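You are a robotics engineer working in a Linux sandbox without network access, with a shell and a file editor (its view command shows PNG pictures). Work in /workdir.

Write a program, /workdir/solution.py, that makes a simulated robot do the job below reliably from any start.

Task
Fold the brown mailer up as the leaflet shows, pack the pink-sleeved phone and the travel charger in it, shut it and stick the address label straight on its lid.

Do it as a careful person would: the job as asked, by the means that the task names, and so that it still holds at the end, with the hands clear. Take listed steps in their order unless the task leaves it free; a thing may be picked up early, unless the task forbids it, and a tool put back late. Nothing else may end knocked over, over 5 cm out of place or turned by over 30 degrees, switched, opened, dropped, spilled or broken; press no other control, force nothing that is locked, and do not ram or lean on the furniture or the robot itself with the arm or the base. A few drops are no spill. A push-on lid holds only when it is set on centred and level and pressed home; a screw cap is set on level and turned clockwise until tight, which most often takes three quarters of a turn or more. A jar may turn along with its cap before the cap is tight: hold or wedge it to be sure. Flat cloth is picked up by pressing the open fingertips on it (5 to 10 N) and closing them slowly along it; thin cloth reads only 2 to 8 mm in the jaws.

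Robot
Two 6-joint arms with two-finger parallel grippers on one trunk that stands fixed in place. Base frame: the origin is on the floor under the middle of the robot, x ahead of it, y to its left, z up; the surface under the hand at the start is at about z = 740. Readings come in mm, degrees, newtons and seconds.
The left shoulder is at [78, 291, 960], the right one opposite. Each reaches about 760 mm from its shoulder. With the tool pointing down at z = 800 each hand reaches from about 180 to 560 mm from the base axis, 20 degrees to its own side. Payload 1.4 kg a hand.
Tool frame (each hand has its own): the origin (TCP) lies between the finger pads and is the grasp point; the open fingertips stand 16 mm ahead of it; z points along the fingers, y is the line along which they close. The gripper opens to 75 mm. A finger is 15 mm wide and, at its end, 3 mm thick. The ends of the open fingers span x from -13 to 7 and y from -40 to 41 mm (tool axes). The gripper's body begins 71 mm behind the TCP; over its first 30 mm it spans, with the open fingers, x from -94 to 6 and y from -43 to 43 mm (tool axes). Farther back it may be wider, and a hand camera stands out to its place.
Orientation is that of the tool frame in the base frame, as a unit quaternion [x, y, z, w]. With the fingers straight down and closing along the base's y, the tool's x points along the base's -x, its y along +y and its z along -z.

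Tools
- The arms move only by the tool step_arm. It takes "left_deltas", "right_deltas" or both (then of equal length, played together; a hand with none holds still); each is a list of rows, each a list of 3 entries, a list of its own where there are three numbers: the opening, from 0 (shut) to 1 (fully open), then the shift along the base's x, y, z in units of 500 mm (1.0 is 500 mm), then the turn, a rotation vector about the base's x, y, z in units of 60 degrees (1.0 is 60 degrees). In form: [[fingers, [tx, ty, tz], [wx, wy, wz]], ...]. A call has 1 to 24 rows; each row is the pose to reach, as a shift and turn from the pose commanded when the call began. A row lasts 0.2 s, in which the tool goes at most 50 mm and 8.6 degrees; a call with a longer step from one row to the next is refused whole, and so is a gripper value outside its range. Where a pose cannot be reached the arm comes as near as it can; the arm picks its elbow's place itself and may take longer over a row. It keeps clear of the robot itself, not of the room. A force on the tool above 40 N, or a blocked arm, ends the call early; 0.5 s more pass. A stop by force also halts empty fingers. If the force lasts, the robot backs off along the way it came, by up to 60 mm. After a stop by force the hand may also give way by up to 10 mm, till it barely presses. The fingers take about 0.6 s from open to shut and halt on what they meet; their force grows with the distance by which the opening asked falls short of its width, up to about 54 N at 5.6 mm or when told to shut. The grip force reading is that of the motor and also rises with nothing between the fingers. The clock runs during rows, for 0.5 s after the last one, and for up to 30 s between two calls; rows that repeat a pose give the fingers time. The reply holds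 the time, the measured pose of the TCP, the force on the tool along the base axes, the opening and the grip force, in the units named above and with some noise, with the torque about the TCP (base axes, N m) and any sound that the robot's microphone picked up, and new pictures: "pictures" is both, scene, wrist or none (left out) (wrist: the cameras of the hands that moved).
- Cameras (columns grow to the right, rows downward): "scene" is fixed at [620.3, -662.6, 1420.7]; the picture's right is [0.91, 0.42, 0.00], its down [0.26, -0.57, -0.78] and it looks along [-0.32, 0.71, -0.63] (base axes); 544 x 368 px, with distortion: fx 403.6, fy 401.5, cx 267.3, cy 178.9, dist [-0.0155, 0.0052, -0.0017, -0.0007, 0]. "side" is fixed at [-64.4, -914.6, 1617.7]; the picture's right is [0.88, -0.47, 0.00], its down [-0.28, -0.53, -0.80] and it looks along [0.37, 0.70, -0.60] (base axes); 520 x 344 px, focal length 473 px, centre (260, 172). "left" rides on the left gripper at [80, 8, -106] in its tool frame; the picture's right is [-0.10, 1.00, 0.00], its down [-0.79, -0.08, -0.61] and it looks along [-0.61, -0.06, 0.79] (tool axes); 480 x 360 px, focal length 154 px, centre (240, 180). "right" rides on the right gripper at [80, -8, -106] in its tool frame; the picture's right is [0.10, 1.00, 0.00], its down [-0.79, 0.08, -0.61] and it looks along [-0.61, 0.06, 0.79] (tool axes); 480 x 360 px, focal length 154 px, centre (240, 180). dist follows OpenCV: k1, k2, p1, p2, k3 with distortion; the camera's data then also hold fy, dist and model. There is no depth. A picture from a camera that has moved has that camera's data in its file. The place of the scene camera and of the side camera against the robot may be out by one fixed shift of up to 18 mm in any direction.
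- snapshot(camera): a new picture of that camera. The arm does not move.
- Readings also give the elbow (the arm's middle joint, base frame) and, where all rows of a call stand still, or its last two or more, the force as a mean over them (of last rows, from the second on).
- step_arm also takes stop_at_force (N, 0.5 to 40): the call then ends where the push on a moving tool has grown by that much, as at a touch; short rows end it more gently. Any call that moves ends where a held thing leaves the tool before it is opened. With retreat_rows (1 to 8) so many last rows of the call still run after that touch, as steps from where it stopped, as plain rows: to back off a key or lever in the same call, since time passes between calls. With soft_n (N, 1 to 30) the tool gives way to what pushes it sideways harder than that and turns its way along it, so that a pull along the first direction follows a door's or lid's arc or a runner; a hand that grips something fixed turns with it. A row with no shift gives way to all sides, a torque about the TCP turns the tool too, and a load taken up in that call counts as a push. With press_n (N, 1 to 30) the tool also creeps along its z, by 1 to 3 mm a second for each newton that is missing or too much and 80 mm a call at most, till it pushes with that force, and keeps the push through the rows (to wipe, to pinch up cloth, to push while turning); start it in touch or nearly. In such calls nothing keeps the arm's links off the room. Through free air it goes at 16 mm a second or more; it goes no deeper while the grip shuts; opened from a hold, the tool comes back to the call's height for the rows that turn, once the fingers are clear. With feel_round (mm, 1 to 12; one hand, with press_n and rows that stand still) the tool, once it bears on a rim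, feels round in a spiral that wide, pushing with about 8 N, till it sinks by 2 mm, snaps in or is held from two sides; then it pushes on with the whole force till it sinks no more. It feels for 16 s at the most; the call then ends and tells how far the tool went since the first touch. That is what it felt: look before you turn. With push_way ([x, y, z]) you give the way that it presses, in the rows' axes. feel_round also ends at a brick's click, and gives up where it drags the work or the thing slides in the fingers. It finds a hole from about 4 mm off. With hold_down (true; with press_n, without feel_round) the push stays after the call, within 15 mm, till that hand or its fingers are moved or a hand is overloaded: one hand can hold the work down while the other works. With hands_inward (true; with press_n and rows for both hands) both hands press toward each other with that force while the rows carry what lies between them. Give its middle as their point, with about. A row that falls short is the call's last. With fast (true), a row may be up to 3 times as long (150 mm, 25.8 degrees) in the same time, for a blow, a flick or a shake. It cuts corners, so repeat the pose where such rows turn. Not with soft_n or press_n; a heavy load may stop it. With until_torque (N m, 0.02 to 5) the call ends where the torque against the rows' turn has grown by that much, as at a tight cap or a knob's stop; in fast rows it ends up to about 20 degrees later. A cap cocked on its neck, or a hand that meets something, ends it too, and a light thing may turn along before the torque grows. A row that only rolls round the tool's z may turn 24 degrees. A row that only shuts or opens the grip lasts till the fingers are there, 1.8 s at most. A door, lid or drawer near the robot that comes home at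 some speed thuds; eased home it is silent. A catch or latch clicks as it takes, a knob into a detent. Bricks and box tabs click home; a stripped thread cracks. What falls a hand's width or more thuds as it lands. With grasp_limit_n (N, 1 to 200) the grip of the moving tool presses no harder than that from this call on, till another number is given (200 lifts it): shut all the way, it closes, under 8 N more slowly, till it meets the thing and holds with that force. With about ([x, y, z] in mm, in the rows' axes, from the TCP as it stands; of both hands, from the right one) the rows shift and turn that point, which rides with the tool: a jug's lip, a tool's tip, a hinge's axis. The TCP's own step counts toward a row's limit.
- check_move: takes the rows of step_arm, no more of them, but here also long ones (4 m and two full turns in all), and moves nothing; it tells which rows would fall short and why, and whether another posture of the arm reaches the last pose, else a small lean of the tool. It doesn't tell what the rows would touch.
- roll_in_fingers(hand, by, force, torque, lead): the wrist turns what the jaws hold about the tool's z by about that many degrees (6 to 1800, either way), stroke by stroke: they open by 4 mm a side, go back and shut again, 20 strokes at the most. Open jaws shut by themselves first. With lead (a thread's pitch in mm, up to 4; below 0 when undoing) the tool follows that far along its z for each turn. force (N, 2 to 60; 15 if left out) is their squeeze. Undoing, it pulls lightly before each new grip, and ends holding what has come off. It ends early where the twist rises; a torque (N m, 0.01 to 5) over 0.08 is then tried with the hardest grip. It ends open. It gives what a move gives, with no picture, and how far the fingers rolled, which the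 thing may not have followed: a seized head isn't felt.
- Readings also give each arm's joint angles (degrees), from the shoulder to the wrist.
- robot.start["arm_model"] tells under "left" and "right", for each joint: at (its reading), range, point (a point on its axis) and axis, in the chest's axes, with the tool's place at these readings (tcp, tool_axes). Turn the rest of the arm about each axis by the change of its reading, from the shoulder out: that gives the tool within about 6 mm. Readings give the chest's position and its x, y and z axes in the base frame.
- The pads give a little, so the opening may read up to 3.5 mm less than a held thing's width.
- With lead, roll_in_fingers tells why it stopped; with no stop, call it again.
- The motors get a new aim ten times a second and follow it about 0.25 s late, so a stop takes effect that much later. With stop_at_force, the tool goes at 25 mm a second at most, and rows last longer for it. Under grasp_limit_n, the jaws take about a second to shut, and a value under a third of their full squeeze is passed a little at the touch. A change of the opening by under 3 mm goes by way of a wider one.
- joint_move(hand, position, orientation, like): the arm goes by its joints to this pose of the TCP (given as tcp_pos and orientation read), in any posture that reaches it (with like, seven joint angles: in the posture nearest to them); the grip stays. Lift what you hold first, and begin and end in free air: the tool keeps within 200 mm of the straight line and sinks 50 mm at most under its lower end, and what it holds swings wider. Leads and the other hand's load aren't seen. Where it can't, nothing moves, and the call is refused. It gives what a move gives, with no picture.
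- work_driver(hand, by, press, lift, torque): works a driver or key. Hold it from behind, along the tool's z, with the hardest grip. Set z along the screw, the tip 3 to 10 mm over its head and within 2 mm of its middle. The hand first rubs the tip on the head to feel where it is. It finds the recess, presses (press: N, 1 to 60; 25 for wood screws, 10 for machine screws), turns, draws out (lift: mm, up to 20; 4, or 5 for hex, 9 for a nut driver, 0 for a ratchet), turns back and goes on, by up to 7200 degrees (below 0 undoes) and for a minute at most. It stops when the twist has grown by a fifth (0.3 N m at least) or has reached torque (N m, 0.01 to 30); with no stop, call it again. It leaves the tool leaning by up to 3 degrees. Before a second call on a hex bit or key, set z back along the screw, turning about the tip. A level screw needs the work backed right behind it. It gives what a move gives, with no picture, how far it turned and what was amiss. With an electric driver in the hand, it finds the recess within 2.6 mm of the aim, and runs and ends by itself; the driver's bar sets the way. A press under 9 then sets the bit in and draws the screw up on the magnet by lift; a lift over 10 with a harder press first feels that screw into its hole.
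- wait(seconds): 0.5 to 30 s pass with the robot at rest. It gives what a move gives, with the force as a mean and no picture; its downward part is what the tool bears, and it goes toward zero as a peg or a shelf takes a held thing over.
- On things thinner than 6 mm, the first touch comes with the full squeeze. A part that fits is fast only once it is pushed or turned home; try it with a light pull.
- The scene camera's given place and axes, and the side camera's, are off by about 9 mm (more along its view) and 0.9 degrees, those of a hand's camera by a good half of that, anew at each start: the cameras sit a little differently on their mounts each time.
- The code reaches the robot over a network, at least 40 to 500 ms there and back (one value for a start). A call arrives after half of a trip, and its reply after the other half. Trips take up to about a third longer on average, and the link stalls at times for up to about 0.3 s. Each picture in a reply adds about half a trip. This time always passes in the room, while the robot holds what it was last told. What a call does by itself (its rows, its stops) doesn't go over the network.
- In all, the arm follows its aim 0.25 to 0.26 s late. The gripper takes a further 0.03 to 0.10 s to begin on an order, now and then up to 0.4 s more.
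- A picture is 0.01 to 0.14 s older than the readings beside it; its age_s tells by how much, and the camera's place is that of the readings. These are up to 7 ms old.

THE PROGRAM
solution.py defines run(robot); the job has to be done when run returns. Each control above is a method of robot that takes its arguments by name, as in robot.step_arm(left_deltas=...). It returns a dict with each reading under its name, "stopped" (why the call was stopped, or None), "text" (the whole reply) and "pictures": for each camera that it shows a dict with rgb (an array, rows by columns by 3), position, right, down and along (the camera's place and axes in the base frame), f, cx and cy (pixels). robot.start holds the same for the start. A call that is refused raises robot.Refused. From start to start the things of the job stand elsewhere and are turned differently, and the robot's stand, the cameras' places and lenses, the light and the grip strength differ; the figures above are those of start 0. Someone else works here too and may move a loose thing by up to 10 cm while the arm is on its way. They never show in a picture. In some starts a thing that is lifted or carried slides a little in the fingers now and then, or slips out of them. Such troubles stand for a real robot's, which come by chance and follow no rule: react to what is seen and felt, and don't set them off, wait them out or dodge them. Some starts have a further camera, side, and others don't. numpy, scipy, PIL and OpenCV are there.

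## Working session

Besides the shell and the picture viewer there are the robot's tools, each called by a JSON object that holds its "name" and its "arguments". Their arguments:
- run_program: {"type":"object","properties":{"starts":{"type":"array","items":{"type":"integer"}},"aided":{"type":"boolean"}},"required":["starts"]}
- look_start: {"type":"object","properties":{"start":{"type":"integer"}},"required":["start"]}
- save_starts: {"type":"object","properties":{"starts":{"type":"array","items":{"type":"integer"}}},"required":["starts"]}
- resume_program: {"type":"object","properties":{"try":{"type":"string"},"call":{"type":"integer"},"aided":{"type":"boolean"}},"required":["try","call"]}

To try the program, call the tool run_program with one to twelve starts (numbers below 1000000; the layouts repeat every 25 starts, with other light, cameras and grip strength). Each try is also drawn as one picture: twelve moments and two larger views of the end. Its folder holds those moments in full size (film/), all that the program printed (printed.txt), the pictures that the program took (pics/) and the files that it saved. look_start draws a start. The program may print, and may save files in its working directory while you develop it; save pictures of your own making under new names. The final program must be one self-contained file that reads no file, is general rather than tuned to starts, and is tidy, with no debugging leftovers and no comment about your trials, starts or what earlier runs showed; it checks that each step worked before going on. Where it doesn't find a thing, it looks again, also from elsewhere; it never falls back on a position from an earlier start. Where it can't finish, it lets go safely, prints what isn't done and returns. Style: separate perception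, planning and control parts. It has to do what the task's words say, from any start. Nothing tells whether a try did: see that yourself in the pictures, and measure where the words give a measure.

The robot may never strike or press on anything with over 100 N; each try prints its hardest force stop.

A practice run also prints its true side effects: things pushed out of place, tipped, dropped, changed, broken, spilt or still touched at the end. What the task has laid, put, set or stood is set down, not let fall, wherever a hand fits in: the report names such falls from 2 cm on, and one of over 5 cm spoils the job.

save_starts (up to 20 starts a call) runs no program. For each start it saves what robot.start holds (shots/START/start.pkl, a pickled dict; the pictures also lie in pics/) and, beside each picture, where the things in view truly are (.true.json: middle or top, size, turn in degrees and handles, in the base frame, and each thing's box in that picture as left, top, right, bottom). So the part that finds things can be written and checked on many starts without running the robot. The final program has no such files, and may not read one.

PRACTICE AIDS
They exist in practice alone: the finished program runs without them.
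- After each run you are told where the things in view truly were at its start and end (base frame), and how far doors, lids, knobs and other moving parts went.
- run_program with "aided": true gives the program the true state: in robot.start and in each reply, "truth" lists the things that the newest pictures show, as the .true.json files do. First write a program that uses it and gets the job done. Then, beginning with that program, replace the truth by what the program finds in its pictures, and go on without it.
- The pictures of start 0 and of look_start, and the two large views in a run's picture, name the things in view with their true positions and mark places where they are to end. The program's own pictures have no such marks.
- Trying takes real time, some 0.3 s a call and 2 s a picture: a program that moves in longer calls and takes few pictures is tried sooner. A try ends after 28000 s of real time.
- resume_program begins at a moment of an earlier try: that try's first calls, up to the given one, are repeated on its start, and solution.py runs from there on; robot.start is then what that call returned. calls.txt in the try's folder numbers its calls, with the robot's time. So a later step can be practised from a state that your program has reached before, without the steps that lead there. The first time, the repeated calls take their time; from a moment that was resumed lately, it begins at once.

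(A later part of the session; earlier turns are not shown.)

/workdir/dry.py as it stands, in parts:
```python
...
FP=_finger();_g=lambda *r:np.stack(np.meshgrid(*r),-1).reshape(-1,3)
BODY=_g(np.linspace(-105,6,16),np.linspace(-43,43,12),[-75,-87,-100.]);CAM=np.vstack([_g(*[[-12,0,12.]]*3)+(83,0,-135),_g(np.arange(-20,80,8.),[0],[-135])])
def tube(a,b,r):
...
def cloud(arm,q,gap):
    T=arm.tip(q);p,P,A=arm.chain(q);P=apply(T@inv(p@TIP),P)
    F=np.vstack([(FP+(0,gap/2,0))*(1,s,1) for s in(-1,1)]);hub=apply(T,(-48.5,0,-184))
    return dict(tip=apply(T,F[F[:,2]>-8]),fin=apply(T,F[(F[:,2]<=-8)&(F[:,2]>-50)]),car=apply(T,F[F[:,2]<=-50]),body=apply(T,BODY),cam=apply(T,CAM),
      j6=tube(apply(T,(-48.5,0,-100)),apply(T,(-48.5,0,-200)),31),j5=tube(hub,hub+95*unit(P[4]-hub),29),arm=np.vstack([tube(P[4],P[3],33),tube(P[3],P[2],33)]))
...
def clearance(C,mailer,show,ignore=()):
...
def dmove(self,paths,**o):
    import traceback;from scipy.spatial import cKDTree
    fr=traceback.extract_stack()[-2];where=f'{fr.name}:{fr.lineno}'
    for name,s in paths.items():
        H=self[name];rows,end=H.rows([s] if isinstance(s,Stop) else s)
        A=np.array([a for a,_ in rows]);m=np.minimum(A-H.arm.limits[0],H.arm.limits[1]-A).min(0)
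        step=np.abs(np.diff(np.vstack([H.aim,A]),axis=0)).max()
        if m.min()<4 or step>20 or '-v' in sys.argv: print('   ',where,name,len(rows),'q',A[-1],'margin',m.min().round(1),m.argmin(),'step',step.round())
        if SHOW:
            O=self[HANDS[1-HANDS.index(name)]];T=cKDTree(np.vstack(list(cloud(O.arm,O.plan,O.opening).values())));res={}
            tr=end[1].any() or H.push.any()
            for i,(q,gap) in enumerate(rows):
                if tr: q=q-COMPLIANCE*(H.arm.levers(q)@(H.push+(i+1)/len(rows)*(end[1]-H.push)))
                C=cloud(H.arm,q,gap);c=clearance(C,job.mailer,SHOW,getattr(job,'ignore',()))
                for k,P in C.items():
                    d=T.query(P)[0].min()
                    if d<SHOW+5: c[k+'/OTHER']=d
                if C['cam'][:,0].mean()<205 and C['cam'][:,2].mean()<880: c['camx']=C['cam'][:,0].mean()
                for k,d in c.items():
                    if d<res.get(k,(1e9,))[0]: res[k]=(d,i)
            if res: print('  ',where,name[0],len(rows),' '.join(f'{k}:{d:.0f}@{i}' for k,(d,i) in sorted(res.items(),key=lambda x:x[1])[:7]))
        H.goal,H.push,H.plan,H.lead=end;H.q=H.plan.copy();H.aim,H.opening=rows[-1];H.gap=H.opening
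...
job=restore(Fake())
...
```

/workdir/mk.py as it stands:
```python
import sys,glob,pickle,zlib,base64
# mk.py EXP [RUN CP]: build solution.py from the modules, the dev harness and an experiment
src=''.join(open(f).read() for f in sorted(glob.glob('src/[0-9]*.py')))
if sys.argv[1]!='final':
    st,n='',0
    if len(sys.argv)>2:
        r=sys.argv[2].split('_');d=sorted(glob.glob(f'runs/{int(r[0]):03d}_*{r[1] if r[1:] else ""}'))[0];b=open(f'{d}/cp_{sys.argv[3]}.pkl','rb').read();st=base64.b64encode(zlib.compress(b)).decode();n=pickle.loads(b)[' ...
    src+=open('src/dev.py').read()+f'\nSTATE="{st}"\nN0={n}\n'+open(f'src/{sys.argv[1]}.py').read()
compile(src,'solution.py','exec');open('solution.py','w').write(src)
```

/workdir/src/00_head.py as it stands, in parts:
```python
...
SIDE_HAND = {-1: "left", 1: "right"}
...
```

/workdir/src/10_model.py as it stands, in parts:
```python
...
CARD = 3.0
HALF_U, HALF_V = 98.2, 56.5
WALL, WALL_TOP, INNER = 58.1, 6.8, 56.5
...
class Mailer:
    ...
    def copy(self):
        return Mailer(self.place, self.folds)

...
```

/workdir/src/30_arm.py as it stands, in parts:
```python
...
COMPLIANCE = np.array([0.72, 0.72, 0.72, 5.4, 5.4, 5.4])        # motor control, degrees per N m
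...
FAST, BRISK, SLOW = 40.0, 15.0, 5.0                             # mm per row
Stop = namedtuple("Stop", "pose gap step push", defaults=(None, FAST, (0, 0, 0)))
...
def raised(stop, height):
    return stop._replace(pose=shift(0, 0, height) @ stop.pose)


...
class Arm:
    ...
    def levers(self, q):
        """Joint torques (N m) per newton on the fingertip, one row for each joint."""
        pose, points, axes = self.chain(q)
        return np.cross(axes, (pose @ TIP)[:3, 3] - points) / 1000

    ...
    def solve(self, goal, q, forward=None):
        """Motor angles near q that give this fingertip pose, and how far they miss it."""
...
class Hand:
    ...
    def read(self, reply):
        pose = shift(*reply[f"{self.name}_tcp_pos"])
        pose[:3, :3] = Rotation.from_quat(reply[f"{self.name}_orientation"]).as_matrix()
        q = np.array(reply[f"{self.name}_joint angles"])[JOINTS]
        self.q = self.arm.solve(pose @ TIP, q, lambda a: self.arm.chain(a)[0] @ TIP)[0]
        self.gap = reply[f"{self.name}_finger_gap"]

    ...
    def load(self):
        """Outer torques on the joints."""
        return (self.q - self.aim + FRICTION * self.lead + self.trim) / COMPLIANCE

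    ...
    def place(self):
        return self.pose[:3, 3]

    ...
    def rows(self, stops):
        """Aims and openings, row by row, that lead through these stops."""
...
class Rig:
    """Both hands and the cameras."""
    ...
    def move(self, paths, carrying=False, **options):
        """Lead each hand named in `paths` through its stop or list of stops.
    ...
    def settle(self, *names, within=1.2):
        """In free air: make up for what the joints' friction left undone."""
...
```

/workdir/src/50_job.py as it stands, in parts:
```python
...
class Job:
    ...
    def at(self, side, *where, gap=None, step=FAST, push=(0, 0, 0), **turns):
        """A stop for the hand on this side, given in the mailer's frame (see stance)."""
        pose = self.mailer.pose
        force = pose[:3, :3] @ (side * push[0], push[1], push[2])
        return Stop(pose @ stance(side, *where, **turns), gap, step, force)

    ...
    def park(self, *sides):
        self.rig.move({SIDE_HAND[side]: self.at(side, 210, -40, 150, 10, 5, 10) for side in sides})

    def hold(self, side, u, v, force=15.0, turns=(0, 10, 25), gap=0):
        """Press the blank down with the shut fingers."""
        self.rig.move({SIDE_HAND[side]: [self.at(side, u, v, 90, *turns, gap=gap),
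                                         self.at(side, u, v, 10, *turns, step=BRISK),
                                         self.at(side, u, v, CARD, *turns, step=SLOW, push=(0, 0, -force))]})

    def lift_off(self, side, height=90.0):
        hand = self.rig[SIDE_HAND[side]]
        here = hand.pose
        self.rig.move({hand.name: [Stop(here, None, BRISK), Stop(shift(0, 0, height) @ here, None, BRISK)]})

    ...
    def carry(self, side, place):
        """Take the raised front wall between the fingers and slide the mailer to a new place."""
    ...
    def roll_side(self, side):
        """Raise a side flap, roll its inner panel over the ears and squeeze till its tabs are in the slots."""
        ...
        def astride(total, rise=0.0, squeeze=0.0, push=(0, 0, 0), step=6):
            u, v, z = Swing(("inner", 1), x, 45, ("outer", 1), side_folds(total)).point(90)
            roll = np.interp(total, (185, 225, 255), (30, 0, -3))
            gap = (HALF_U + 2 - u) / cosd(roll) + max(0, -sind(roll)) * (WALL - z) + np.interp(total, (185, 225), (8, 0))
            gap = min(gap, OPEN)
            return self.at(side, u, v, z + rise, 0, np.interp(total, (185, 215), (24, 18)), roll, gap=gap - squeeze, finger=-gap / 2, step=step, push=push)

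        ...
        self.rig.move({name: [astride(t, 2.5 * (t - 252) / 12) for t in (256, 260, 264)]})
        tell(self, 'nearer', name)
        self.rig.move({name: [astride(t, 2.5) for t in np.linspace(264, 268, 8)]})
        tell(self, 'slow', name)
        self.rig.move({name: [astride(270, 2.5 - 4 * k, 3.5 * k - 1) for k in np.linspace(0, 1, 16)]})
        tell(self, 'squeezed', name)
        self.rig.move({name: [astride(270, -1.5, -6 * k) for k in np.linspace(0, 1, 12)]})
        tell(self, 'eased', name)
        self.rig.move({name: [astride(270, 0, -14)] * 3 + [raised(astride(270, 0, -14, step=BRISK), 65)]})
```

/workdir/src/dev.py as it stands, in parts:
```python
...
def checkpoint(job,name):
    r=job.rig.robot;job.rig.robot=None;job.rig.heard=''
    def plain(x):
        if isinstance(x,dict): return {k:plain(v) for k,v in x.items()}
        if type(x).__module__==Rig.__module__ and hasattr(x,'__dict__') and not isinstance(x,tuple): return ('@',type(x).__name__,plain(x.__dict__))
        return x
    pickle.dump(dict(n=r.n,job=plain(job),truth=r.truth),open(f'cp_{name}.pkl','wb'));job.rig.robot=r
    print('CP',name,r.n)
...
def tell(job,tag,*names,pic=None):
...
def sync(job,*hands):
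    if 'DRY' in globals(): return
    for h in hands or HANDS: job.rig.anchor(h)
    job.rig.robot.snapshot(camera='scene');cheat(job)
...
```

{"name": "resume_program", "arguments": {"try": "056_start2", "call": 219, "aided": true}}

```text
start 2: the program ran to its end; ended at 560 s after 15 calls; force stops 0; side effects: none; picture: runs/058_start2/film.png
truly, at the start (base frame, mm): brown mailer middle [395.0, -31.0, 741.0], turned -90.0 degrees; pink-sleeved phone middle [289.0, 353.0, 748.0], turned 93.0 degrees; brown mailer inside top [399.0, -31.0, 743.0], turned -90.0 degrees; travel charger middle [466.0, 368.0, 749.0], turned -29.0 degrees; address label middle [326.0, -352.0, 815.0], turned -87.0 degrees; brown mailer front wall middle [310.0, -31.0, 741.0], turned to 0.0 degrees (shut 90.0, open 0.0); brown mailer right front ear middle [311.0, -151.0, 741.0], turned to -0.0 degrees (shut 90.0, open 0.0); brown mailer right outer wall middle [396.0, -159.0, 741.0], turned to -0.0 degrees (shut 90.0, open 0.0); brown mailer right wall top middle [396.0, -191.0, 741.0], turned to 0.0 degrees (shut 90.0, open 0.0); brown mailer left front ear middle [311.0, 88.0, 741.0], turned to -0.0 degrees (shut 90.0, open 0.0); brown mailer right inner wall middle [396.0, -223.0, 741.0], turned to 0.0 degrees (shut 90.0, open 0.0); brown mailer back wall middle [481.0, -31.0, 741.0], turned to -0.0 degrees (shut 90.0, open 0.0); brown mailer left inner wall middle [395.0, 161.0, 741.0], turned to 0.0 degrees (shut 90.0, open 0.0); brown mailer right back ear middle [480.0, -151.0, 741.0], turned to 0.0 degrees (shut 90.0, open 0.0); brown mailer left wall top middle [395.0, 129.0, 741.0], turned to 0.0 degrees (shut 90.0, open 0.0); brown mailer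 left outer wall middle [395.0, 96.0, 741.0], turned to -0.0 degrees (shut 90.0, open 0.0)
truly, at the end (base frame, mm): brown mailer middle [412.0, -25.0, 741.0], turned -90.0 degrees; pink-sleeved phone middle [289.0, 353.0, 748.0], turned 93.0 degrees; brown mailer inside top [416.0, -25.0, 743.0], turned -90.0 degrees; travel charger middle [466.0, 368.0, 749.0], turned -29.0 degrees; address label middle [326.0, -352.0, 815.0], turned -87.0 degrees; brown mailer right lid wing middle [480.0, -133.0, 855.0], turned to 0.5 degrees (shut 90.0, open 0.0); brown mailer left lid wing middle [480.0, 84.0, 855.0], turned to -0.4 degrees (shut 90.0, open 0.0); brown mailer left wall top middle [412.0, 70.0, 800.0], turned to 87.4 degrees (shut 90.0, open 0.0); brown mailer right inner wall middle [413.0, -217.0, 742.0], turned to -0.1 degrees (shut 90.0, open 0.0); label feeder middle [369.0, -350.0, 777.0], turned -87.0 degrees; brown mailer right wall top middle [413.0, -185.0, 742.0], turned to 0.5 degrees (shut 90.0, open 0.0); brown mailer right front ear middle [378.0, -121.0, 772.0], turned to 87.8 degrees (shut 90.0, open 0.0); brown mailer left front ear middle [377.0, 70.0, 772.0], turned to 89.4 degrees (shut 90.0, open 0.0); brown mailer left outer wall middle [412.0, 74.0, 771.0], turned to 89.5 degrees (shut 90.0, open 0.0); brown mailer left inner wall middle [412.0, 67.0, 771.0], turned to 91.8 degrees (shut 90.0, open 0.0); brown mailer right outer wall middle [413.0, -152.0, 742.0], turned to 0.0 degrees (shut 90.0, open 0.0)
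truly, parts that move: brown mailer front wall turns from 90 (shut) to 0 (open) degrees: 0 at the start, 0 to 84.2 on the way, 84.2 at the end; brown mailer right front ear turns from 90 (shut) to 0 (open) degrees: -0 at the start, -0 to 87.8 on the way, 87.8 at the end; brown mailer right outer wall turns from 90 (shut) to 0 (open) degrees: -0 at the start, -0 to -0 on the way, 0 at the end; brown mailer right wall top turns from 90 (shut) to 0 (open) degrees: 0 at the start, 0 to 0.5 on the way, 0.5 at the end; brown mailer left front ear turns from 90 (shut) to 0 (open) degrees: -0 at the start, -0 to 90.1 on the way, 89.4 at the end; brown mailer right inner wall turns from 90 (shut) to 0 (open) degrees: 0 at the start, -0.1 to 0 on the way, -0.1 at the end; brown mailer back wall turns from 90 (shut) to 0 (open) degrees: -0 at the start, -0 to 84.1 on the way, 84.1 at the end; brown mailer left inner wall turns from 90 (shut) to 0 (open) degrees: 0 at the start, 0 to 98.1 on the way, 91.8 at the end
over l[-99.3 -8.1 68.3] e[-1.3 -0.1 -1.7] F[0.2 -0.3 0.9] g0 | 412,-25,741 -90 t0 fw=84 lfe=89 bw=84 liw=98 lwt=81 low=90 lbe=89 TAB u90.66 z1.72
p4 l[-101.9 -12.4 61.1] e[-3.9 -4.4 0.1] F[0.4 0.5 -3.8] g0 |  TAB u90.66 z1.72
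p8 l[-101.8 -12.2 61.5] e[-3.8 -4.2 0.5] F[0.3 0.5 -7.9] g0 |  TAB u90.66 z1.70
p14 l[-100.8 -12.6 61.5] e[-2.8 -4.6 0.5] F[ 0.2 0.5 -14. ] g0 |  TAB u90.64 z1.48
p22 l[-101.1 -11.8 61.5] e[-3.1 -3.8 0.5] F[ 0.2 0.2 -21.5] g0 | liw=92 lwt=88 TAB u91.10 z0.85
off l[-101.2 -8.2 90.6] e[-3.2 -0.2 0.6] F[0.5 -0. 0.7] g0 | fw=84 bw=84 liw=92 lwt=87 low=90 lbe=89 TAB u90.58 z0.98
CP l 234
calls 234 real 25
```

```bash
cd /workdir && grep -il "click" runs/*/calls.txt runs/*/printed.txt; python3 -c "
import pickle,glob
for d in ('056','058'):
  l=pickle.load(open(glob.glob('runs/%s*/log.pkl'%d)[0],'rb'))
  for e in l:
    o=e['o']
    if 'click' in o.get('text','').lower() or 'sound' in o.get('text','').lower(): print(d,e['n'],o['text'][:300])
print(l[-5]['o']['text']);print(l[-5]['o'].keys())
"; tail -n 16 runs/058_start2/calls.txt | cut -c1-200
```

```text
t: 547.2
left_tcp_pos: [399.5, 68.5, 818.9]
left_orientation: [0.714, 0.698, 0.048, 0.02]
left_force: [0.8, 0.3, 16.0]
left_wrist_torque: [-0.08, 0.03, -0.02]
left_finger_gap: 0.0
left_grip_force: 45.1
left_joint angles: [41.2, 41.3, 0.0, 86.4, 49.6, 95.3, -50.3]
left_elbow: [207.3, 169.8, 1158.6]
right_tcp_pos: [377.1, -238.3, 906.0]
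right_orientation: [-0.084, 0.992, 0.091, 0.035]
right_force: [-0.2, 0.1, -0.3]
right_wrist_torque: [-0.02, 0.0, 0.02]
right_finger_gap: 0.1
right_grip_force: 45.2
right_joint angles: [6.1, 18.4, 0.0, 100.0, 57.2, 79.6, -3.1]
right_elbow: [162.8, -288.6, 1208.9]
left joints allow a turn about the tool's z of: [60.0, -170.0]
chest position: [-0.2, -0.1, 960.0]
chest axes: [[1.0, 0.0, 0.0002], [0.0, 1.0, 0.0], [-0.0002, 0.0, 1.0]]
dict_keys(['stopped', 'text', 't', 'left_tcp_pos', 'left_orientation', 'left_force', 'left_wrist_torque', 'left_finger_gap', 'left_grip_force', 'left_joint angles', 'left_elbow', 'right_tcp_pos', 'right_orientation', 'right_force', 'right_wrist_torque', 'right_finger_gap', 'right_grip_force', 'right_joint angles', 'right_elbow', "left joints allow a turn about the tool's z of", 'chest position', 'chest axes', 'truth', 'pictures'])
219 526.2 s step_arm
220 527.3 s joint_move
221 528.4 s joint_move
222 528.8 s snapshot
223 532.6 s step_arm
224 536.7 s step_arm
225 537.8 s step_arm
226 538.9 s step_arm
227 540.0 s step_arm
228 542.7 s step_arm
229 544.8 s step_arm
230 547.2 s step_arm
231 550.5 s step_arm
232 556.4 s step_arm
233 556.8 s snapshot
234 560.3 s step_arm
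```

```bash
cd /workdir && python3 - <<'E'
s=open('src/50_job.py').read()
s=s.replace('''        self.rig.move({name: [astride(270, 0, -14)] * 3 + [raised(astride(270, 0, -14, step=BRISK), 65)]})
''','''        self.rig.move({name: [astride(270, 0, -14)] * 3 + [raised(astride(270, 0, -14, step=BRISK), 65)]})

    def press_home(self, side):
        """Press on the top of a side wall, so that its tabs go all the way into their slots."""
        hand = self.rig[SIDE_HAND[side]]

        def stop(above, force=0.0, step=SLOW):
            return self.at(side, HALF_U - 2, -8, WALL + CARD + above, 90, 5, -5, gap=0, step=step, push=(0, 0, -force))

        self.rig.move({hand.name: [stop(45, 0, FAST), stop(9, 0, BRISK)]})
        self.rig.settle(hand.name)
        self.rig.move({hand.name: stop(0, 5, 4)})
        tell(self, 'p5', hand.name)
        if hand.place[2] > hand.goal[2, 3] - 4:
          for f in (14, 22, 30):
            self.rig.move({hand.name: stop(0, f, 8)})
            tell(self, 'p%d' % f, hand.name)
        self.rig.move({hand.name: [stop(0, 0, BRISK), stop(45, 0, BRISK)]})
''')
open('src/50_job.py','w').write(s)
E
cat > src/x19.py <<'E'
def experiment(job,r):
    G=job.rig;job.tabs=1;sync(job);job.ignore=('front',)
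    job.carry(1,(410,25,-90));job.park(1);sync(job);job.ignore=('innerR','outerR','topR','front_earR','back_earR')
    job.hold(-1,*HOLD);checkpoint(job,'h')
    job.roll_side(1);tell(job,'rest','right',pic='right');job.ignore=();job.lift_off(-1);job.park(-1);sync(job,'right');job.press_home(1);job.park(1);tell(job,'end','right',pic='right');checkpoint(job,'r')
HOLD=(40,-15,25,(90,25,-4))
E
python3 mk.py x19 58 l; cat > opt.py <<'E'
from dry import *
import dry
from scipy.spatial import cKDTree
from scipy.optimize import minimize
job.mailer.place[:]=(410,25,-90);rec=[]
def mv(self,paths,**o):
    for name,s in paths.items():
        H=self[name];rows,end=H.rows([s] if isinstance(s,Stop) else s)
        rec.extend(np.vstack(list(cloud(H.arm,q,g).values())) for q,g in rows[::3])
        H.goal,H.push,H.plan,H.lead=end;H.q=H.plan.copy();H.aim,H.opening=rows[-1];H.gap=H.opening
Rig.move=mv
job.roll_side(1);T=cKDTree(np.vstack(rec));H=job.rig['left']
def f(x,show=False):
    q,miss=H.arm.solve(job.at(-1,x[0],x[1],3,*x[2:]).pose,H.plan);C=cloud(H.arm,q,0)
    c=clearance(C,job.mailer,30,('base',));c['other']=min(T.query(P)[0].min() for P in C.values())-4;c['camx']=C['cam'][:,0].mean()-200
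    if show: print(x,q,{k:round(v) for k,v in sorted(c.items(),key=lambda x:x[1])[:6]})
    return -min(c.values())+miss+.05*np.hypot(x[3],x[4])
for x0 in ([40,-15,90,25,-4],[20,-10,45,25,10],[15,-15,0,15,25],[30,0,70,25,0]):
    r=minimize(f,x0,method='Nelder-Mead',options=dict(maxfev=250,initial_simplex=np.vstack([x0,x0+8*np.eye(5)])));f(r.x,True)
E
time python3 opt.py
```

```text
resume 058_start2 234
[ 50.9 -15.7  90.5  23.4  -4.1] [ 32.7  35.4 111.8  16.   75.4 -55.4] {'body/front': 7, 'j5/tuck': 7, 'car/innerL': 7, 'other': 7, 'car/topL': 8, 'body/topL': 8}
[ 71.9 -23.8  14.3  -0.    0. ] [31.2 48.5 87.4 44.1 92.6 15.8] {'car/lid': 0, 'body/lid': 0, 'j5/tuck': 0, 'arm/tuck': 0, 'car/topL': 0, 'car/innerL': 0}
[25.8 -1.4  3.6 -0.  -0. ] [33.6 56.9 71.1 52.  92.5 28.9] {'car/back': 0, 'car/lid': 0, 'body/lid': 0, 'j6/lid': 0, 'j5/lid': 0, 'j6/tuck': 0}
[ 45.4 -27.5  92.3  26.   -2. ] [ 32.6  35.  112.8  16.5  71.5 -57.4] {'car/front': 7, 'body/front': 7, 'other': 8, 'car/innerL': 9, 'body/topL': 9, 'body/innerL': 9}
real	1m5.071s
user	1m4.715s
sys	0m0.194s
```

```bash
cd /workdir && sed -i 's/^HOLD=.*/HOLD=(48,-22,25,(90,24,-3))/' src/x19.py && python3 mk.py x19 58 l && python3 dry.py -c6
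```

```text
resume 058_start2 234
   carry:916 r 10 fin/front_earR:0@0
   hold:794 l 40 car/front:0@28 car/topL:0@30 car/innerL:0@30 fin/front:0@31 car/front_earL:0@32 car/outerL:0@32 body/topL:0@33
   roll_side:993 r 8 j5/OTHER:9@7
   roll_side:995 r 5 j5/OTHER:8@0
   lift_off:801 l 13 fin/front:0@0 car/front:0@0 fin/front_earL:0@0 car/front_earL:0@0 body/front_earL:0@0 fin/outerL:0@0 car/outerL:0@0
   press_home:1015 r 16 body/tuck:2@4
   press_home:1021 r 5 fin/front_earR:3@4
   press_home:1021 r 4 fin/front_earR:0@2
   press_home:1021 r 4 fin/front_earR:1@0 fin/front:1@1
   press_home:1023 r 11 fin/front_earR:3@0 fin/front:6@0
dry ok
```

```bash
cd /workdir && python3 - <<'E'
s=open('dry.py').read()
s=s.replace('''            tr=end[1].any() or H.push.any()
            for i,(q,gap) in enumerate(rows):
                if tr: q=q-COMPLIANCE*(H.arm.levers(q)@(H.push+(i+1)/len(rows)*(end[1]-H.push)))
''','''            keep=H.push,H.aim;H.push=np.zeros(3);H.aim=H.arm.solve(H.goal,H.plan)[0];free=H.rows([x._replace(push=(0,0,0)) for x in ([s] if isinstance(s,Stop) else s)])[0];H.push,H.aim=keep
            for i,(q,gap) in enumerate(free):
''').replace("O.arm,O.plan,O.opening","O.arm,O.arm.solve(O.goal,O.plan)[0],O.opening").replace("len(rows),' '.join","len(free),' '.join")
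s=s.replace("[-75,-87,-100.]","[-84,-100,-116.]").replace("np.linspace(-105,6,16)","np.linspace(-100,3,16)")
open('dry.py','w').write(s)
s=open('src/50_job.py').read()
s=s.replace("        self.rig.move({hand.name: [stop(45, 0, FAST), stop(9, 0, BRISK)]})","        self.rig.move({hand.name: [self.at(side, 150, -60, 120, 90, 5, -10), stop(45, 0, FAST), stop(9, 0, BRISK)]})")
open('src/50_job.py','w').write(s)
E
python3 mk.py x19 58 l && python3 dry.py -c6
```

```text
resume 058_start2 234
   carry:916 r 10 fin/front_earR:0@0
   roll_side:993 r 8 j5/OTHER:8@7
   roll_side:995 r 3 j5/OTHER:8@0
dry ok
```

{"name": "resume_program", "arguments": {"try": "058_start2", "call": 234, "aided": true}}

```text
start 2: the program ran to its end; ended at 654 s after 35 calls; force stops 0; side effects: none; picture: runs/059_start2/film.png
truly, at the start (base frame, mm): brown mailer middle [395.0, -31.0, 741.0], turned -90.0 degrees; pink-sleeved phone middle [289.0, 353.0, 748.0], turned 93.0 degrees; brown mailer inside top [399.0, -31.0, 743.0], turned -90.0 degrees; travel charger middle [466.0, 368.0, 749.0], turned -29.0 degrees; address label middle [326.0, -352.0, 815.0], turned -87.0 degrees; brown mailer front wall middle [310.0, -31.0, 741.0], turned to 0.0 degrees (shut 90.0, open 0.0); brown mailer right front ear middle [311.0, -151.0, 741.0], turned to -0.0 degrees (shut 90.0, open 0.0); brown mailer right outer wall middle [396.0, -159.0, 741.0], turned to -0.0 degrees (shut 90.0, open 0.0); brown mailer right wall top middle [396.0, -191.0, 741.0], turned to 0.0 degrees (shut 90.0, open 0.0); brown mailer left front ear middle [311.0, 88.0, 741.0], turned to -0.0 degrees (shut 90.0, open 0.0); brown mailer right inner wall middle [396.0, -223.0, 741.0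], turned to 0.0 degrees (shut 90.0, open 0.0); brown mailer back wall middle [481.0, -31.0, 741.0], turned to -0.0 degrees (shut 90.0, open 0.0); brown mailer left inner wall middle [395.0, 161.0, 741.0], turned to 0.0 degrees (shut 90.0, open 0.0); brown mailer right back ear middle [480.0, -151.0, 741.0], turned to 0.0 degrees (shut 90.0, open 0.0); brown mailer left wall top middle [395.0, 129.0, 741.0], turned to 0.0 degrees (shut 90.0, open 0.0); brown mailer left outer wall middle [395.0, 96.0, 741.0], turned to -0.0 degrees (shut 90.0, open 0.0)
truly, at the end (base frame, mm): brown mailer middle [405.0, 25.0, 741.0], turned -90.0 degrees; pink-sleeved phone middle [289.0, 353.0, 748.0], turned 93.0 degrees; brown mailer inside top [409.0, 25.0, 743.0], turned -90.0 degrees; travel charger middle [466.0, 368.0, 749.0], turned -29.0 degrees; address label middle [326.0, -352.0, 815.0], turned -87.0 degrees; brown mailer lid middle [471.0, 25.0, 854.0], turned to 0.1 degrees (shut 90.0, open 0.0); brown mailer right inner wall middle [406.0, -80.0, 800.0], turned to 62.4 degrees (shut 90.0, open 0.0); brown mailer right wall top middle [406.0, -108.0, 791.0], turned to 53.1 degrees (shut 90.0, open 0.0); brown mailer right front ear middle [374.0, -71.0, 769.0], turned to 89.2 degrees (shut 90.0, open 0.0); brown mailer tuck flap middle [477.0, 25.0, 934.0], turned to 0.8 degrees (shut 90.0, open 0.0); brown mailer right outer wall middle [406.0, -91.0, 764.0], turned to 51.9 degrees (shut 90.0, open 0.0); brown mailer right back ear middle [439.0, -71.0, 771.0], turned to 88.6 degrees (shut 90.0, open 0.0); brown mailer back wall middle [464.0, 25.0, 771.0], turned to 85.4 degrees (shut 90.0, open 0.0); brown mailer right lid wing middle [471.0, -83.0, 855.0],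 turned to 0.5 degrees (shut 90.0, open 0.0); brown mailer left lid wing middle [470.0, 133.0, 855.0], turned to -0.3 degrees (shut 90.0, open 0.0); brown mailer left wall top middle [405.0, 120.0, 800.0], turned to 87.3 degrees (shut 90.0, open 0.0)
truly, parts that move: brown mailer front wall turns from 90 (shut) to 0 (open) degrees: 0 at the start, 0 to 89.8 on the way, 89.5 at the end; brown mailer right front ear turns from 90 (shut) to 0 (open) degrees: -0 at the start, -0 to 90.5 on the way, 89.2 at the end; brown mailer right outer wall turns from 90 (shut) to 0 (open) degrees: -0 at the start, -0 to 90.5 on the way, 51.9 at the end; brown mailer right wall top turns from 90 (shut) to 0 (open) degrees: 0 at the start, 0 to 53.1 on the way, 53.1 at the end; brown mailer left front ear turns from 90 (shut) to 0 (open) degrees: -0 at the start, -0 to 90.1 on the way, 89.5 at the end; brown mailer right inner wall turns from 90 (shut) to 0 (open) degrees: 0 at the start, -0.1 to 109.6 on the way, 62.4 at the end; brown mailer back wall turns from 90 (shut) to 0 (open) degrees: -0 at the start, -0 to 85.4 on the way, 85.4 at the end; brown mailer left inner wall turns from 90 (shut) to 0 (open) degrees: 0 at the start, 0 to 98.1 on the way, 92 at the end
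pinch r[46. -61. 43.9] e[1. -0.5 -3.5] F[0.2 -0.3 1.9] g2 | 409,-25,742 -90 t0 fw=90 rfe=88 lfe=90 bw=84 liw=92 rbe=90 lwt=87
CP h 247
edge r[196. -5.8 4.2] e[-1.3 -2.2 1.7] F[-4.2 0.7 -3.9] g44 | 405,24,741 -90 t0 low=90 lbe=89
lifted r[153. -6.1 88.1] e[-8.8 -1.9 -1.8] F[-1.7 -0.2 -0.4] g44 | row=38 riw=11
up r[143.3 -5.9 87.4] e[-3.5 -0.5 1.1] F[-0.6 0.2 0.3] g73 | row=78 riw=7
over r[105.4 -16.2 83.9] e[1.1 0.1 -2.1] F[-1. -0.4 0.6] g73 | rfe=90 row=90 riw=13
level r[80. -16.5 40.1] e[-0.1 0.6 -0.2] F[-0.2 0. -1.2] g73 | riw=12
astride r[78.5 -18.1 31. ] e[-0.8 6.9 2.1] F[-0.5 -0.9 -1.1] g40 | riw=40
near r[88.1 -19.6 25.8] e[-1. 5.6 7.9] F[-1.1 0.1 -3.5] g23 | riw=63
CP near 261
  #262 step_arm stopped in row 3 (right hand): the held thing left the tool; the commanded pose is now the measured one
nearer r[93.8 -18.4 24.1] e[-0. 6.7 6.2] F[-0.2 -0.4 -1.8] g27 | 405,25,741 -90 t0 row=89 riw=96
slow r[93.8 -20.2 21.8] e[-1.6 4.9 4.3] F[0. -0.4 -1.2] g13 | row=90 riw=107
squeezed r[94. -21.6 16.2] e[-2.2 3.5 2.8] F[0.2 -0.1 -0.9] g11 | riw=110
eased r[91. -21.1 17. ] e[-5.1 4. 3.6] F[0.4 0.2 -1.2] g19 | riw=97
rest r[94.8 -25.9 80. ] e[-1.4 -0.8 0.1] F[0.2 0.3 -0.3] g27 | fw=90 rfe=89 row=52 rwt=53 lfe=90 riw=62 liw=92 rbe=89 lwt=87 low=90
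  #269 step_arm left hand out of reach, approached as far as the arm can: row 12 (row 12: the arm would meet the other arm; short by 12.0 mm and 0.0 degrees)
", line 1084, in run
    try: experiment(restore(spy) if STATE else Job(spy),spy)
         ~~~~~~~~~~^^^^^^^^^^^^^^^^^^^^^^^^^^^^^^^^^^^^^^^^^
  File "solution.py", line 1095, in experiment
    job.roll_side(1);tell(job,'rest','right',pic='right');job.ignore=();job.lift_off(-1);job.park(-1);sync(job,'right');job.press_home(1);job.park(1);tell(job,'end','right',pic='right');checkpoint(job,'r')
                                                                        ~~~~~~~~~~~~^^^^
  File "solution.py", line 801, in lift_off
    self.rig.move({hand.name: [Stop(here, None, BRISK), Stop(shift(0, 0, height) @ here, None, BRISK)]})
    ~~~~~~~~~~~~~^^^^^^^^^^^^^^^^^^^^^^^^^^^^^^^^^^^^^^^^^^^^^^^^^^^^^^^^^^^^^^^^^^^^^^^^^^^^^^^^^^^^^^^
  File "solution.py", line 638, in move
    raise Trouble(reply["stopped"] or "a hand fell short of its goal")
<run_path>.Trouble: a hand fell short of its goal

calls 269 real 115
```

```bash
cd /workdir && python3 -c "
import pickle,glob,numpy as np
for d,sd in (('056','left'),('059','right')):
    l=pickle.load(open(glob.glob('runs/%s*/log.pkl'%d)[0],'rb'))
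    for i,e in enumerate(l):
        t={x['name']:x for x in e['o'].get('truth') or []}
        g=lambda n:t.get('brown mailer '+sd+' '+n,{}).get('now',np.nan)
        o,p,q=g('outer wall'),g('wall top'),g('inner wall')
        if q>35: print('  ',e['n'],e['f'],e['tag'],o,p,q,'gap',e['o'].get(sd+'_finger_gap'),e['o'].get(sd+'_grip_force'),e['o'].get(sd+'_force'),e['o']['stopped'] and e['o']['text'][:20])
"
```

```text
   205 step_arm level 90.4 92.0 40.7 gap 40.8 1.8 [1.9, -0.1, 0.7] None
   206 step_arm astride 88.7 91.9 59.7 gap 29.0 0.6 [0.4, 0.2, 1.8] None
   207 step_arm near 89.1 72.0 97.6 gap 17.5 0.5 [0.8, -1.1, 0.0] t: 484.6
left_tcp_po
   208 step_arm near 89.0 74.5 94.9 gap 17.5 0.1 [1.5, -1.5, 0.5] None
   209 step_arm nearer 90.2 71.7 100.1 gap 15.5 5.5 [1.5, 0.6, 0.5] t: 499.1
left_tcp_po
   210 step_arm nearer 89.3 69.5 101.8 gap 16.0 6.0 [-0.1, 0.0, -0.2] None
   211 step_arm slow 89.6 68.8 106.5 gap 14.0 6.4 [0.1, -1.2, 0.1] t: 503.6
left_tcp_po
   212 step_arm slow 89.7 69.8 106.9 gap 14.3 0.3 [1.3, -0.7, -1.0] t: 504.7
left_tcp_po
   213 step_arm slow 89.5 70.2 105.0 gap 14.0 1.4 [1.0, -1.3, 0.1] t: 505.9
left_tcp_po
   214 step_arm slow 89.8 77.0 103.3 gap 9.8 2.9 [-2.1, 0.7, 3.2] None
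   215 step_arm squeezed 89.6 78.5 100.6 gap 18.7 0.0 [-0.2, 0.5, -0.4] None
   216 step_arm eased 89.6 78.5 100.6 gap 26.4 0.1 [1.2, -1.2, -0.1] None
   217 snapshot rest 89.6 78.5 100.6 gap None None None None
   218 step_arm rest 89.6 nan 100.6 gap 26.4 0.1 [-0.9, 0.3, -1.4] None
   219 step_arm rest 89.6 78.5 100.6 gap 26.4 0.0 [-0.4, -0.1, -0.2] None
   260 step_arm level 90.4 nan 40.5 gap 39.6 1.7 [0.7, -1.4, 1.1] None
   261 step_arm astride 90.4 nan 63.3 gap 23.4 2.0 [-0.2, -0.2, 3.6] None
   262 step_arm near 88.7 nan 88.5 gap 20.6 1.1 [-0.4, 1.3, 1.5] t: 632.4
left_tcp_po
   263 step_arm near 88.8 nan 95.8 gap 26.9 9.0 [0.6, 1.4, 1.3] None
   264 step_arm nearer 90.4 nan 107.1 gap 12.6 7.6 [-0.2, -1.6, 2.4] None
   265 step_arm slow 90.4 nan 109.6 gap 10.8 6.2 [-0.3, -1.5, 4.4] None
   266 step_arm squeezed 89.1 nan 96.8 gap 19.0 0.3 [0.6, 0.4, 0.7] None
   267 step_arm eased 51.9 nan 62.4 gap 27.0 0.1 [-1.1, -1.3, -1.2] None
   268 snapshot rest 51.9 53.1 62.4 gap None None None None
   269 step_arm rest 51.9 53.1 62.4 gap 27.0 0.0 [0.3, -0.3, 0.0] None
```

```bash
cd /workdir && cat > src/x20.py <<'E'
def experiment(job,r):
    G=job.rig;job.tabs=1;name='right';side=1
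    st=lambda z,f=0,gap=0,step=SLOW,u=95:job.at(side,u,-21,z,0,18,-1,gap=gap,step=step,push=(0,0,-f))
    T=lambda t:tell(job,t+' %.1f %.1fN'%(G[name].gap,r.log[-1]['o']['right_grip_force']) if 'DRY' not in globals() else '',name,pic='left')
    G.move({name:[st(23,-1,step=8)._replace(gap=0)]+[st(23,-1)]*3},grasp_limit_n=18);T('shut')
    G.move({name:[st(23,0)]*2},grasp_limit_n=7);T('light')
    for f,z in ((10,20),(16,14),(20,10)):
        G.move({name:[st(z,f,step=10)]});T('down%d'%f)
    G.move({name:[Stop(G[name].pose,0,15)]});T('free')
    here=Stop(G[name].pose,26,15);G.move({name:[here]*3+[raised(here,70)]},grasp_limit_n=200);T('open')
    job.park(1);job.lift_off(-1);job.park(-1);sync(job);job.press_home(1);job.park(1);tell(job,'end','right',pic='right');checkpoint(job,'r')
E
python3 mk.py x20 59 near && python3 dry.py -c6
```

```text
resume 059_start2 261
   experiment:1099 r 1 car/lid:5@0 car/wingR:5@0
   experiment:1100 r 8 car/lid:5@0 car/wingR:5@0
   lift_off:801 l 7 car/front:0@0 car/innerL:3@0 car/topL:5@0
dry ok
```

```bash
cd /workdir && sed -i 's/u,-21,z,0,18/u,-23,z,0,19/' src/x20.py && python3 mk.py x20 59 near && python3 dry.py -c6
```

```text
resume 059_start2 261
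   lift_off:801 l 7 car/front:0@0 car/innerL:3@0 car/topL:5@0
dry ok
```

{"name": "resume_program", "arguments": {"try": "059_start2", "call": 261, "aided": true}}

```text
start 2: the program ran to its end; ended at 682 s after 31 calls; force stops 0; side effects: none; picture: runs/060_start2/film.png
truly, at the start (base frame, mm): brown mailer middle [395.0, -31.0, 741.0], turned -90.0 degrees; pink-sleeved phone middle [289.0, 353.0, 748.0], turned 93.0 degrees; brown mailer inside top [399.0, -31.0, 743.0], turned -90.0 degrees; travel charger middle [466.0, 368.0, 749.0], turned -29.0 degrees; address label middle [326.0, -352.0, 815.0], turned -87.0 degrees; brown mailer front wall middle [310.0, -31.0, 741.0], turned to 0.0 degrees (shut 90.0, open 0.0); brown mailer right front ear middle [311.0, -151.0, 741.0], turned to -0.0 degrees (shut 90.0, open 0.0); brown mailer right outer wall middle [396.0, -159.0, 741.0], turned to -0.0 degrees (shut 90.0, open 0.0); brown mailer right wall top middle [396.0, -191.0, 741.0], turned to 0.0 degrees (shut 90.0, open 0.0); brown mailer left front ear middle [311.0, 88.0, 741.0], turned to -0.0 degrees (shut 90.0, open 0.0); brown mailer right inner wall middle [396.0, -223.0, 741.0], turned to 0.0 degrees (shut 90.0, open 0.0); brown mailer back wall middle [481.0, -31.0, 741.0], turned to -0.0 degrees (shut 90.0, open 0.0); brown mailer left inner wall middle [395.0, 161.0, 741.0], turned to 0.0 degrees (shut 90.0, open 0.0); brown mailer right back ear middle [480.0, -151.0, 741.0], turned to 0.0 degrees (shut 90.0, open 0.0); brown mailer left wall top middle [395.0, 129.0, 741.0], turned to 0.0 degrees (shut 90.0, open 0.0); brown mailer left outer wall middle [395.0, 96.0, 741.0], turned to -0.0 degrees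 (shut 90.0, open 0.0)
truly, at the end (base frame, mm): brown mailer middle [405.0, 24.0, 741.0], turned -90.0 degrees; pink-sleeved phone middle [289.0, 353.0, 748.0], turned 93.0 degrees; brown mailer inside top [409.0, 24.0, 743.0], turned -90.0 degrees; travel charger middle [466.0, 368.0, 749.0], turned -29.0 degrees; address label middle [326.0, -352.0, 815.0], turned -87.0 degrees; brown mailer right wall top middle [405.0, -109.0, 791.0], turned to 52.4 degrees (shut 90.0, open 0.0); brown mailer left lid wing middle [469.0, 133.0, 855.0], turned to -0.3 degrees (shut 90.0, open 0.0); brown mailer right lid wing middle [470.0, -84.0, 855.0], turned to 0.5 degrees (shut 90.0, open 0.0); brown mailer right inner wall middle [405.0, -80.0, 799.0], turned to 65.3 degrees (shut 90.0, open 0.0); brown mailer left wall top middle [404.0, 119.0, 800.0], turned to 87.3 degrees (shut 90.0, open 0.0); brown mailer right outer wall middle [405.0, -92.0, 764.0], turned to 51.9 degrees (shut 90.0, open 0.0); brown mailer right front ear middle [374.0, -71.0, 769.0], turned to 89.2 degrees (shut 90.0, open 0.0); brown mailer left outer wall middle [404.0, 123.0, 771.0], turned to 89.5 degrees (shut 90.0, open 0.0); brown mailer left inner wall middle [404.0, 115.0, 771.0], turned to 92.0 degrees (shut 90.0, open 0.0); brown mailer right back ear middle [439.0, -70.0, 771.0], turned to 91.4 degrees (shut 90.0, open 0.0); label feeder middle [369.0, -350.0, 777.0], turned -87.0 degrees
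truly, parts that move: brown mailer front wall turns from 90 (shut) to 0 (open) degrees: 0 at the start, 0 to 89.8 on the way, 89.6 at the end; brown mailer right front ear turns from 90 (shut) to 0 (open) degrees: -0 at the start, -0 to 90.8 on the way, 89.2 at the end; brown mailer right outer wall turns from 90 (shut) to 0 (open) degrees: -0 at the start, -0 to 90.5 on the way, 51.9 at the end; brown mailer right wall top turns from 90 (shut) to 0 (open) degrees: 0 at the start, 0 to 94.6 on the way, 52.4 at the end; brown mailer left front ear turns from 90 (shut) to 0 (open) degrees: -0 at the start, -0 to 89.5 on the way, 89.5 at the end; brown mailer right inner wall turns from 90 (shut) to 0 (open) degrees: 0 at the start, -0.1 to 110.3 on the way, 65.3 at the end; brown mailer back wall turns from 90 (shut) to 0 (open) degrees: -0 at the start, -0 to 85.8 on the way, 85.8 at the end; brown mailer left inner wall turns from 90 (shut) to 0 (open) degrees: 0 at the start, 0 to 92 on the way, 92 at the end
shut 14.1 14.8N r[91.7 -19.6 23.5] e[-3.3 3.4 0.5] F[0.7 -0.6 1.9] g14 | 405,24,741 -90 t0 fw=90 rfe=91 row=90 rwt=70 lfe=90 riw=104 liw=92 rbe=91 lwt=87 low=90 lbe=90 TAB u85.23 z3.21
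light 8.6 36.4N r[94.4 -19.6 23.7] e[-0.6 3.4 0.7] F[0.4 -0.7 0.7] g9 | fw=90 rfe=90 row=90 rwt=70 lfe=90 riw=110 liw=92 rbe=90 lwt=87 low=90 lbe=90 TAB u91.92 z2.95
down10 8.6 36.1N r[94.1 -18.6 23.8] e[-0.9 4.4 3.8] F[-0.2 0. -11.2] g9 | fw=90 rfe=90 row=90 rwt=70 lfe=90 riw=110 liw=92 rbe=90 lwt=87 low=90 lbe=90 TAB u91.91 z2.92
down16 8.6 36.2N r[93.5 -18.4 24.5] e[-1.5 4.6 10.5] F[-0.7 1.1 -21. ] g9 | fw=90 rfe=90 row=90 rwt=70 lfe=90 riw=110 liw=92 rbe=90 lwt=87 low=90 lbe=90 TAB u91.91 z2.92
down20 8.6 37.0N r[95.2 -20.9 21.4] e[0.2 2.1 11.4] F[-0.9 1.4 -25.9] g9 | fw=90 rfe=90 row=90 rwt=70 lfe=90 riw=110 liw=92 rbe=90 lwt=87 low=90 lbe=90 TAB u91.91 z2.90
free 8.6 36.3N r[95.6 -19. 23.7] e[0.4 1.9 2.2] F[-0.3 0.3 -1.1] g9 | fw=90 rfe=90 row=90 rwt=70 lfe=90 riw=110 liw=92 rbe=90 lwt=87 low=90 lbe=90 TAB u91.91 z2.89
open 25.8 0.0N r[95.9 -18.2 93.4] e[0.4 0.8 -0.3] F[0.1 -0.1 0.3] g26 | fw=90 rfe=90 row=90 rwt=69 lfe=90 riw=109 liw=92 lwt=87 low=90 lbe=90 TAB u90.50 z3.02
p5 r[96.2 -11.2 60.9] e[-0. -3.2 -0.2] F[0.1 0.4 -5.3] g0 | row=53 rwt=53 riw=66 bw=85 rbe=91
p14 r[93.6 -10.9 61. ] e[-2.6 -2.9 -0.1] F[ 0.5 0.2 -14.3] g0 | rbe=95
p22 r[94.4 -10.7 60.8] e[-1.8 -2.7 -0.3] F[ 0.3 0.1 -22.2] g0 | row=55
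p30 r[97.8 -11.9 55.9] e[1.6 -3.9 -5.2] F[ 0.2 -0.5 -28.2] g0 | 
end r[210.3 -41.7 149.7] e[0.3 -1.7 -0.3] F[-0.1 0.2 0.4] g0 | rfe=89 row=52 rwt=52 riw=65 liw=92 rbe=91 lwt=87 low=90
CP r 292
calls 292 real 67
```

```bash
cd /workdir
cat > src/x20.py <<'E'
def experiment(job,r):
    G=job.rig;job.tabs=1;name='right';side=1
    st=lambda z,f=0,gap=0,step=SLOW,u=95:job.at(side,u,-23,z,0,19,-1,gap=gap,step=step,push=(0,0,-f))
    T=lambda t:tell(job,t+' %.1f %.1fN'%(G[name].gap,r.log[-1]['o']['right_grip_force']) if 'DRY' not in globals() else '',name,pic='left')
    G.move({name:[st(23,-1,14,step=8)]+[st(23,-1,4)]*2},grasp_limit_n=200);T('shut')
    G.move({name:[st(23,12,7,step=15)]});T('load')
    G.move({name:[st(23,12,g) for g in np.linspace(7,11,20)]});T('ease')
    G.move({name:[Stop(G[name].pose,None,15)]});T('free')
    here=Stop(G[name].pose,26,15);G.move({name:[here]*3+[raised(here,70)]});T('open')
    job.park(1);job.lift_off(-1);job.park(-1);sync(job);job.press_home(1);job.park(1);tell(job,'end','right',pic='right');checkpoint(job,'r')
E
python3 mk.py x20 59 near && python3 dry.py -c6
```

```text
resume 059_start2 261
   lift_off:801 l 7 car/front:0@0 car/innerL:3@0 car/topL:5@0
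dry ok
```

{"name": "resume_program", "arguments": {"try": "059_start2", "call": 261, "aided": true}}

```text
start 2: the program ran to its end; ended at 681 s after 26 calls; force stops 0; side effects: none; picture: runs/061_start2/film.png
truly, at the start (base frame, mm): brown mailer middle [395.0, -31.0, 741.0], turned -90.0 degrees; pink-sleeved phone middle [289.0, 353.0, 748.0], turned 93.0 degrees; brown mailer inside top [399.0, -31.0, 743.0], turned -90.0 degrees; travel charger middle [466.0, 368.0, 749.0], turned -29.0 degrees; address label middle [326.0, -352.0, 815.0], turned -87.0 degrees; brown mailer front wall middle [310.0, -31.0, 741.0], turned to 0.0 degrees (shut 90.0, open 0.0); brown mailer right front ear middle [311.0, -151.0, 741.0], turned to -0.0 degrees (shut 90.0, open 0.0); brown mailer right outer wall middle [396.0, -159.0, 741.0], turned to -0.0 degrees (shut 90.0, open 0.0); brown mailer right wall top middle [396.0, -191.0, 741.0], turned to 0.0 degrees (shut 90.0, open 0.0); brown mailer left front ear middle [311.0, 88.0, 741.0], turned to -0.0 degrees (shut 90.0, open 0.0); brown mailer right inner wall middle [396.0, -223.0, 741.0], turned to 0.0 degrees (shut 90.0, open 0.0); brown mailer back wall middle [481.0, -31.0, 741.0], turned to -0.0 degrees (shut 90.0, open 0.0); brown mailer left inner wall middle [395.0, 161.0, 741.0], turned to 0.0 degrees (shut 90.0, open 0.0); brown mailer right back ear middle [480.0, -151.0, 741.0], turned to 0.0 degrees (shut 90.0, open 0.0); brown mailer left wall top middle [395.0, 129.0, 741.0], turned to 0.0 degrees (shut 90.0, open 0.0); brown mailer left outer wall middle [395.0, 96.0, 741.0], turned to -0.0 degrees (shut 90.0, open 0.0)
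truly, at the end (base frame, mm): brown mailer middle [404.0, 23.0, 741.0], turned -90.0 degrees; pink-sleeved phone middle [289.0, 353.0, 748.0], turned 93.0 degrees; brown mailer inside top [408.0, 23.0, 743.0], turned -90.0 degrees; travel charger middle [466.0, 368.0, 749.0], turned -29.0 degrees; address label middle [326.0, -352.0, 815.0], turned -87.0 degrees; brown mailer left lid wing middle [470.0, 132.0, 855.0], turned to -0.3 degrees (shut 90.0, open 0.0); brown mailer right lid wing middle [470.0, -85.0, 855.0], turned to 0.5 degrees (shut 90.0, open 0.0); brown mailer right wall top middle [405.0, -72.0, 800.0], turned to 83.8 degrees (shut 90.0, open 0.0); brown mailer left wall top middle [404.0, 119.0, 800.0], turned to 87.3 degrees (shut 90.0, open 0.0); brown mailer tuck flap middle [477.0, 24.0, 934.0], turned to 0.8 degrees (shut 90.0, open 0.0); brown mailer right outer wall middle [405.0, -75.0, 771.0], turned to 89.5 degrees (shut 90.0, open 0.0); brown mailer right inner wall middle [405.0, -68.0, 772.0], turned to 95.4 degrees (shut 90.0, open 0.0); brown mailer right back ear middle [439.0, -72.0, 771.0], turned to 89.6 degrees (shut 90.0, open 0.0); brown mailer left outer wall middle [404.0, 122.0, 771.0], turned to 89.5 degrees (shut 90.0, open 0.0); brown mailer left inner wall middle [404.0, 115.0, 771.0], turned to 92.0 degrees (shut 90.0, open 0.0); brown mailer lid middle [470.0, 24.0, 854.0], turned to 0.1 degrees (shut 90.0, open 0.0)
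truly, parts that move: brown mailer front wall turns from 90 (shut) to 0 (open) degrees: 0 at the start, 0 to 89.7 on the way, 89.6 at the end; brown mailer right front ear turns from 90 (shut) to 0 (open) degrees: -0 at the start, -0 to -0 on the way, -0 at the end; brown mailer right outer wall turns from 90 (shut) to 0 (open) degrees: -0 at the start, -0 to 90.4 on the way, 89.5 at the end; brown mailer right wall top turns from 90 (shut) to 0 (open) degrees: 0 at the start, 0 to 94.6 on the way, 83.8 at the end; brown mailer left front ear turns from 90 (shut) to 0 (open) degrees: -0 at the start, -0 to -0 on the way, -0 at the end; brown mailer right inner wall turns from 90 (shut) to 0 (open) degrees: 0 at the start, 0 to 111.9 on the way, 95.4 at the end; brown mailer back wall turns from 90 (shut) to 0 (open) degrees: -0 at the start, -0 to 85.2 on the way, 85.2 at the end; brown mailer left inner wall turns from 90 (shut) to 0 (open) degrees: 0 at the start, 0 to 92 on the way, 92 at the end
  #262 step_arm stopped in row 2 (right hand): the held thing left the tool; the commanded pose is now the measured one
shut 8.5 44.1N r[95.5 -19.6 25.2] e[0.5 3.4 2.2] F[0. -0.5 0.8] g8 | 405,24,742 -90 t0 fw=90 row=90 rwt=68 riw=112 bw=85 liw=92 rbe=90 lwt=87 low=90 TAB u91.88 z3.10
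load 8.5 44.3N r[94.8 -18.3 25.2] e[-0.2 4.7 2.2] F[ 0. -0.3 -12.1] g8 | 405,24,741 -90 t0 fw=90 row=90 rwt=68 riw=112 bw=85 liw=92 rbe=90 lwt=87 low=90 TAB u91.89 z3.11
ease 10.8 0.9N r[96.6 -31. 4.4] e[ 1.6 -8. -18.6] F[1.8 -1.6 -2.1] g11 | 404,23,741 -90 t0 fw=90 row=90 rwt=76 riw=104 bw=85 liw=92 rbe=90 lwt=87 low=90 TAB u91.82 z2.29
free 10.3 0.1N r[97.4 -31.4 4. ] e[0.7 -0.5 -0.4] F[0.1 -0.1 0.4] g10 | fw=90 row=90 rwt=76 riw=104 bw=85 liw=92 rbe=90 lwt=87 low=90 TAB u91.91 z2.26
open 25.6 0.1N r[98.8 -28.8 73.8] e[1.5 2.7 -0.2] F[-0.3 -0.4 0.3] g26 | fw=90 row=90 rwt=76 riw=103 bw=85 liw=92 rbe=90 lwt=87 low=90 TAB u90.68 z2.29
  #281 step_arm heard: click, click
p5 r[97.2 -11.6 61.2] e[1. -3.6 0.1] F[0. 0.4 -5.5] g0 | rwt=81 riw=98 TAB u90.76 z1.63
p14 r[97.2 -10.7 61.3] e[1. -2.7 0.2] F[ 0. 0.2 -14.6] g0 | rwt=84 TAB u91.86 z1.33
p22 r[97.3 -10.4 61.9] e[1.1 -2.4 0.8] F[-0. 0.3 -23.1] g0 | riw=96 TAB u91.84 z1.19
p30 r[100.5 -12.3 56.9] e[4.3 -4.3 -4.2] F[-0. -0.3 -29.1] g0 |  TAB u91.94 z1.15
end r[210.9 -41.8 149.6] e[0.9 -1.8 -0.4] F[-0. 0.1 -0.1] g0 | row=90 rwt=84 riw=95 liw=92 rbe=90 lwt=87 low=90 TAB u90.61 z1.41
CP r 287
calls 287 real 61
```

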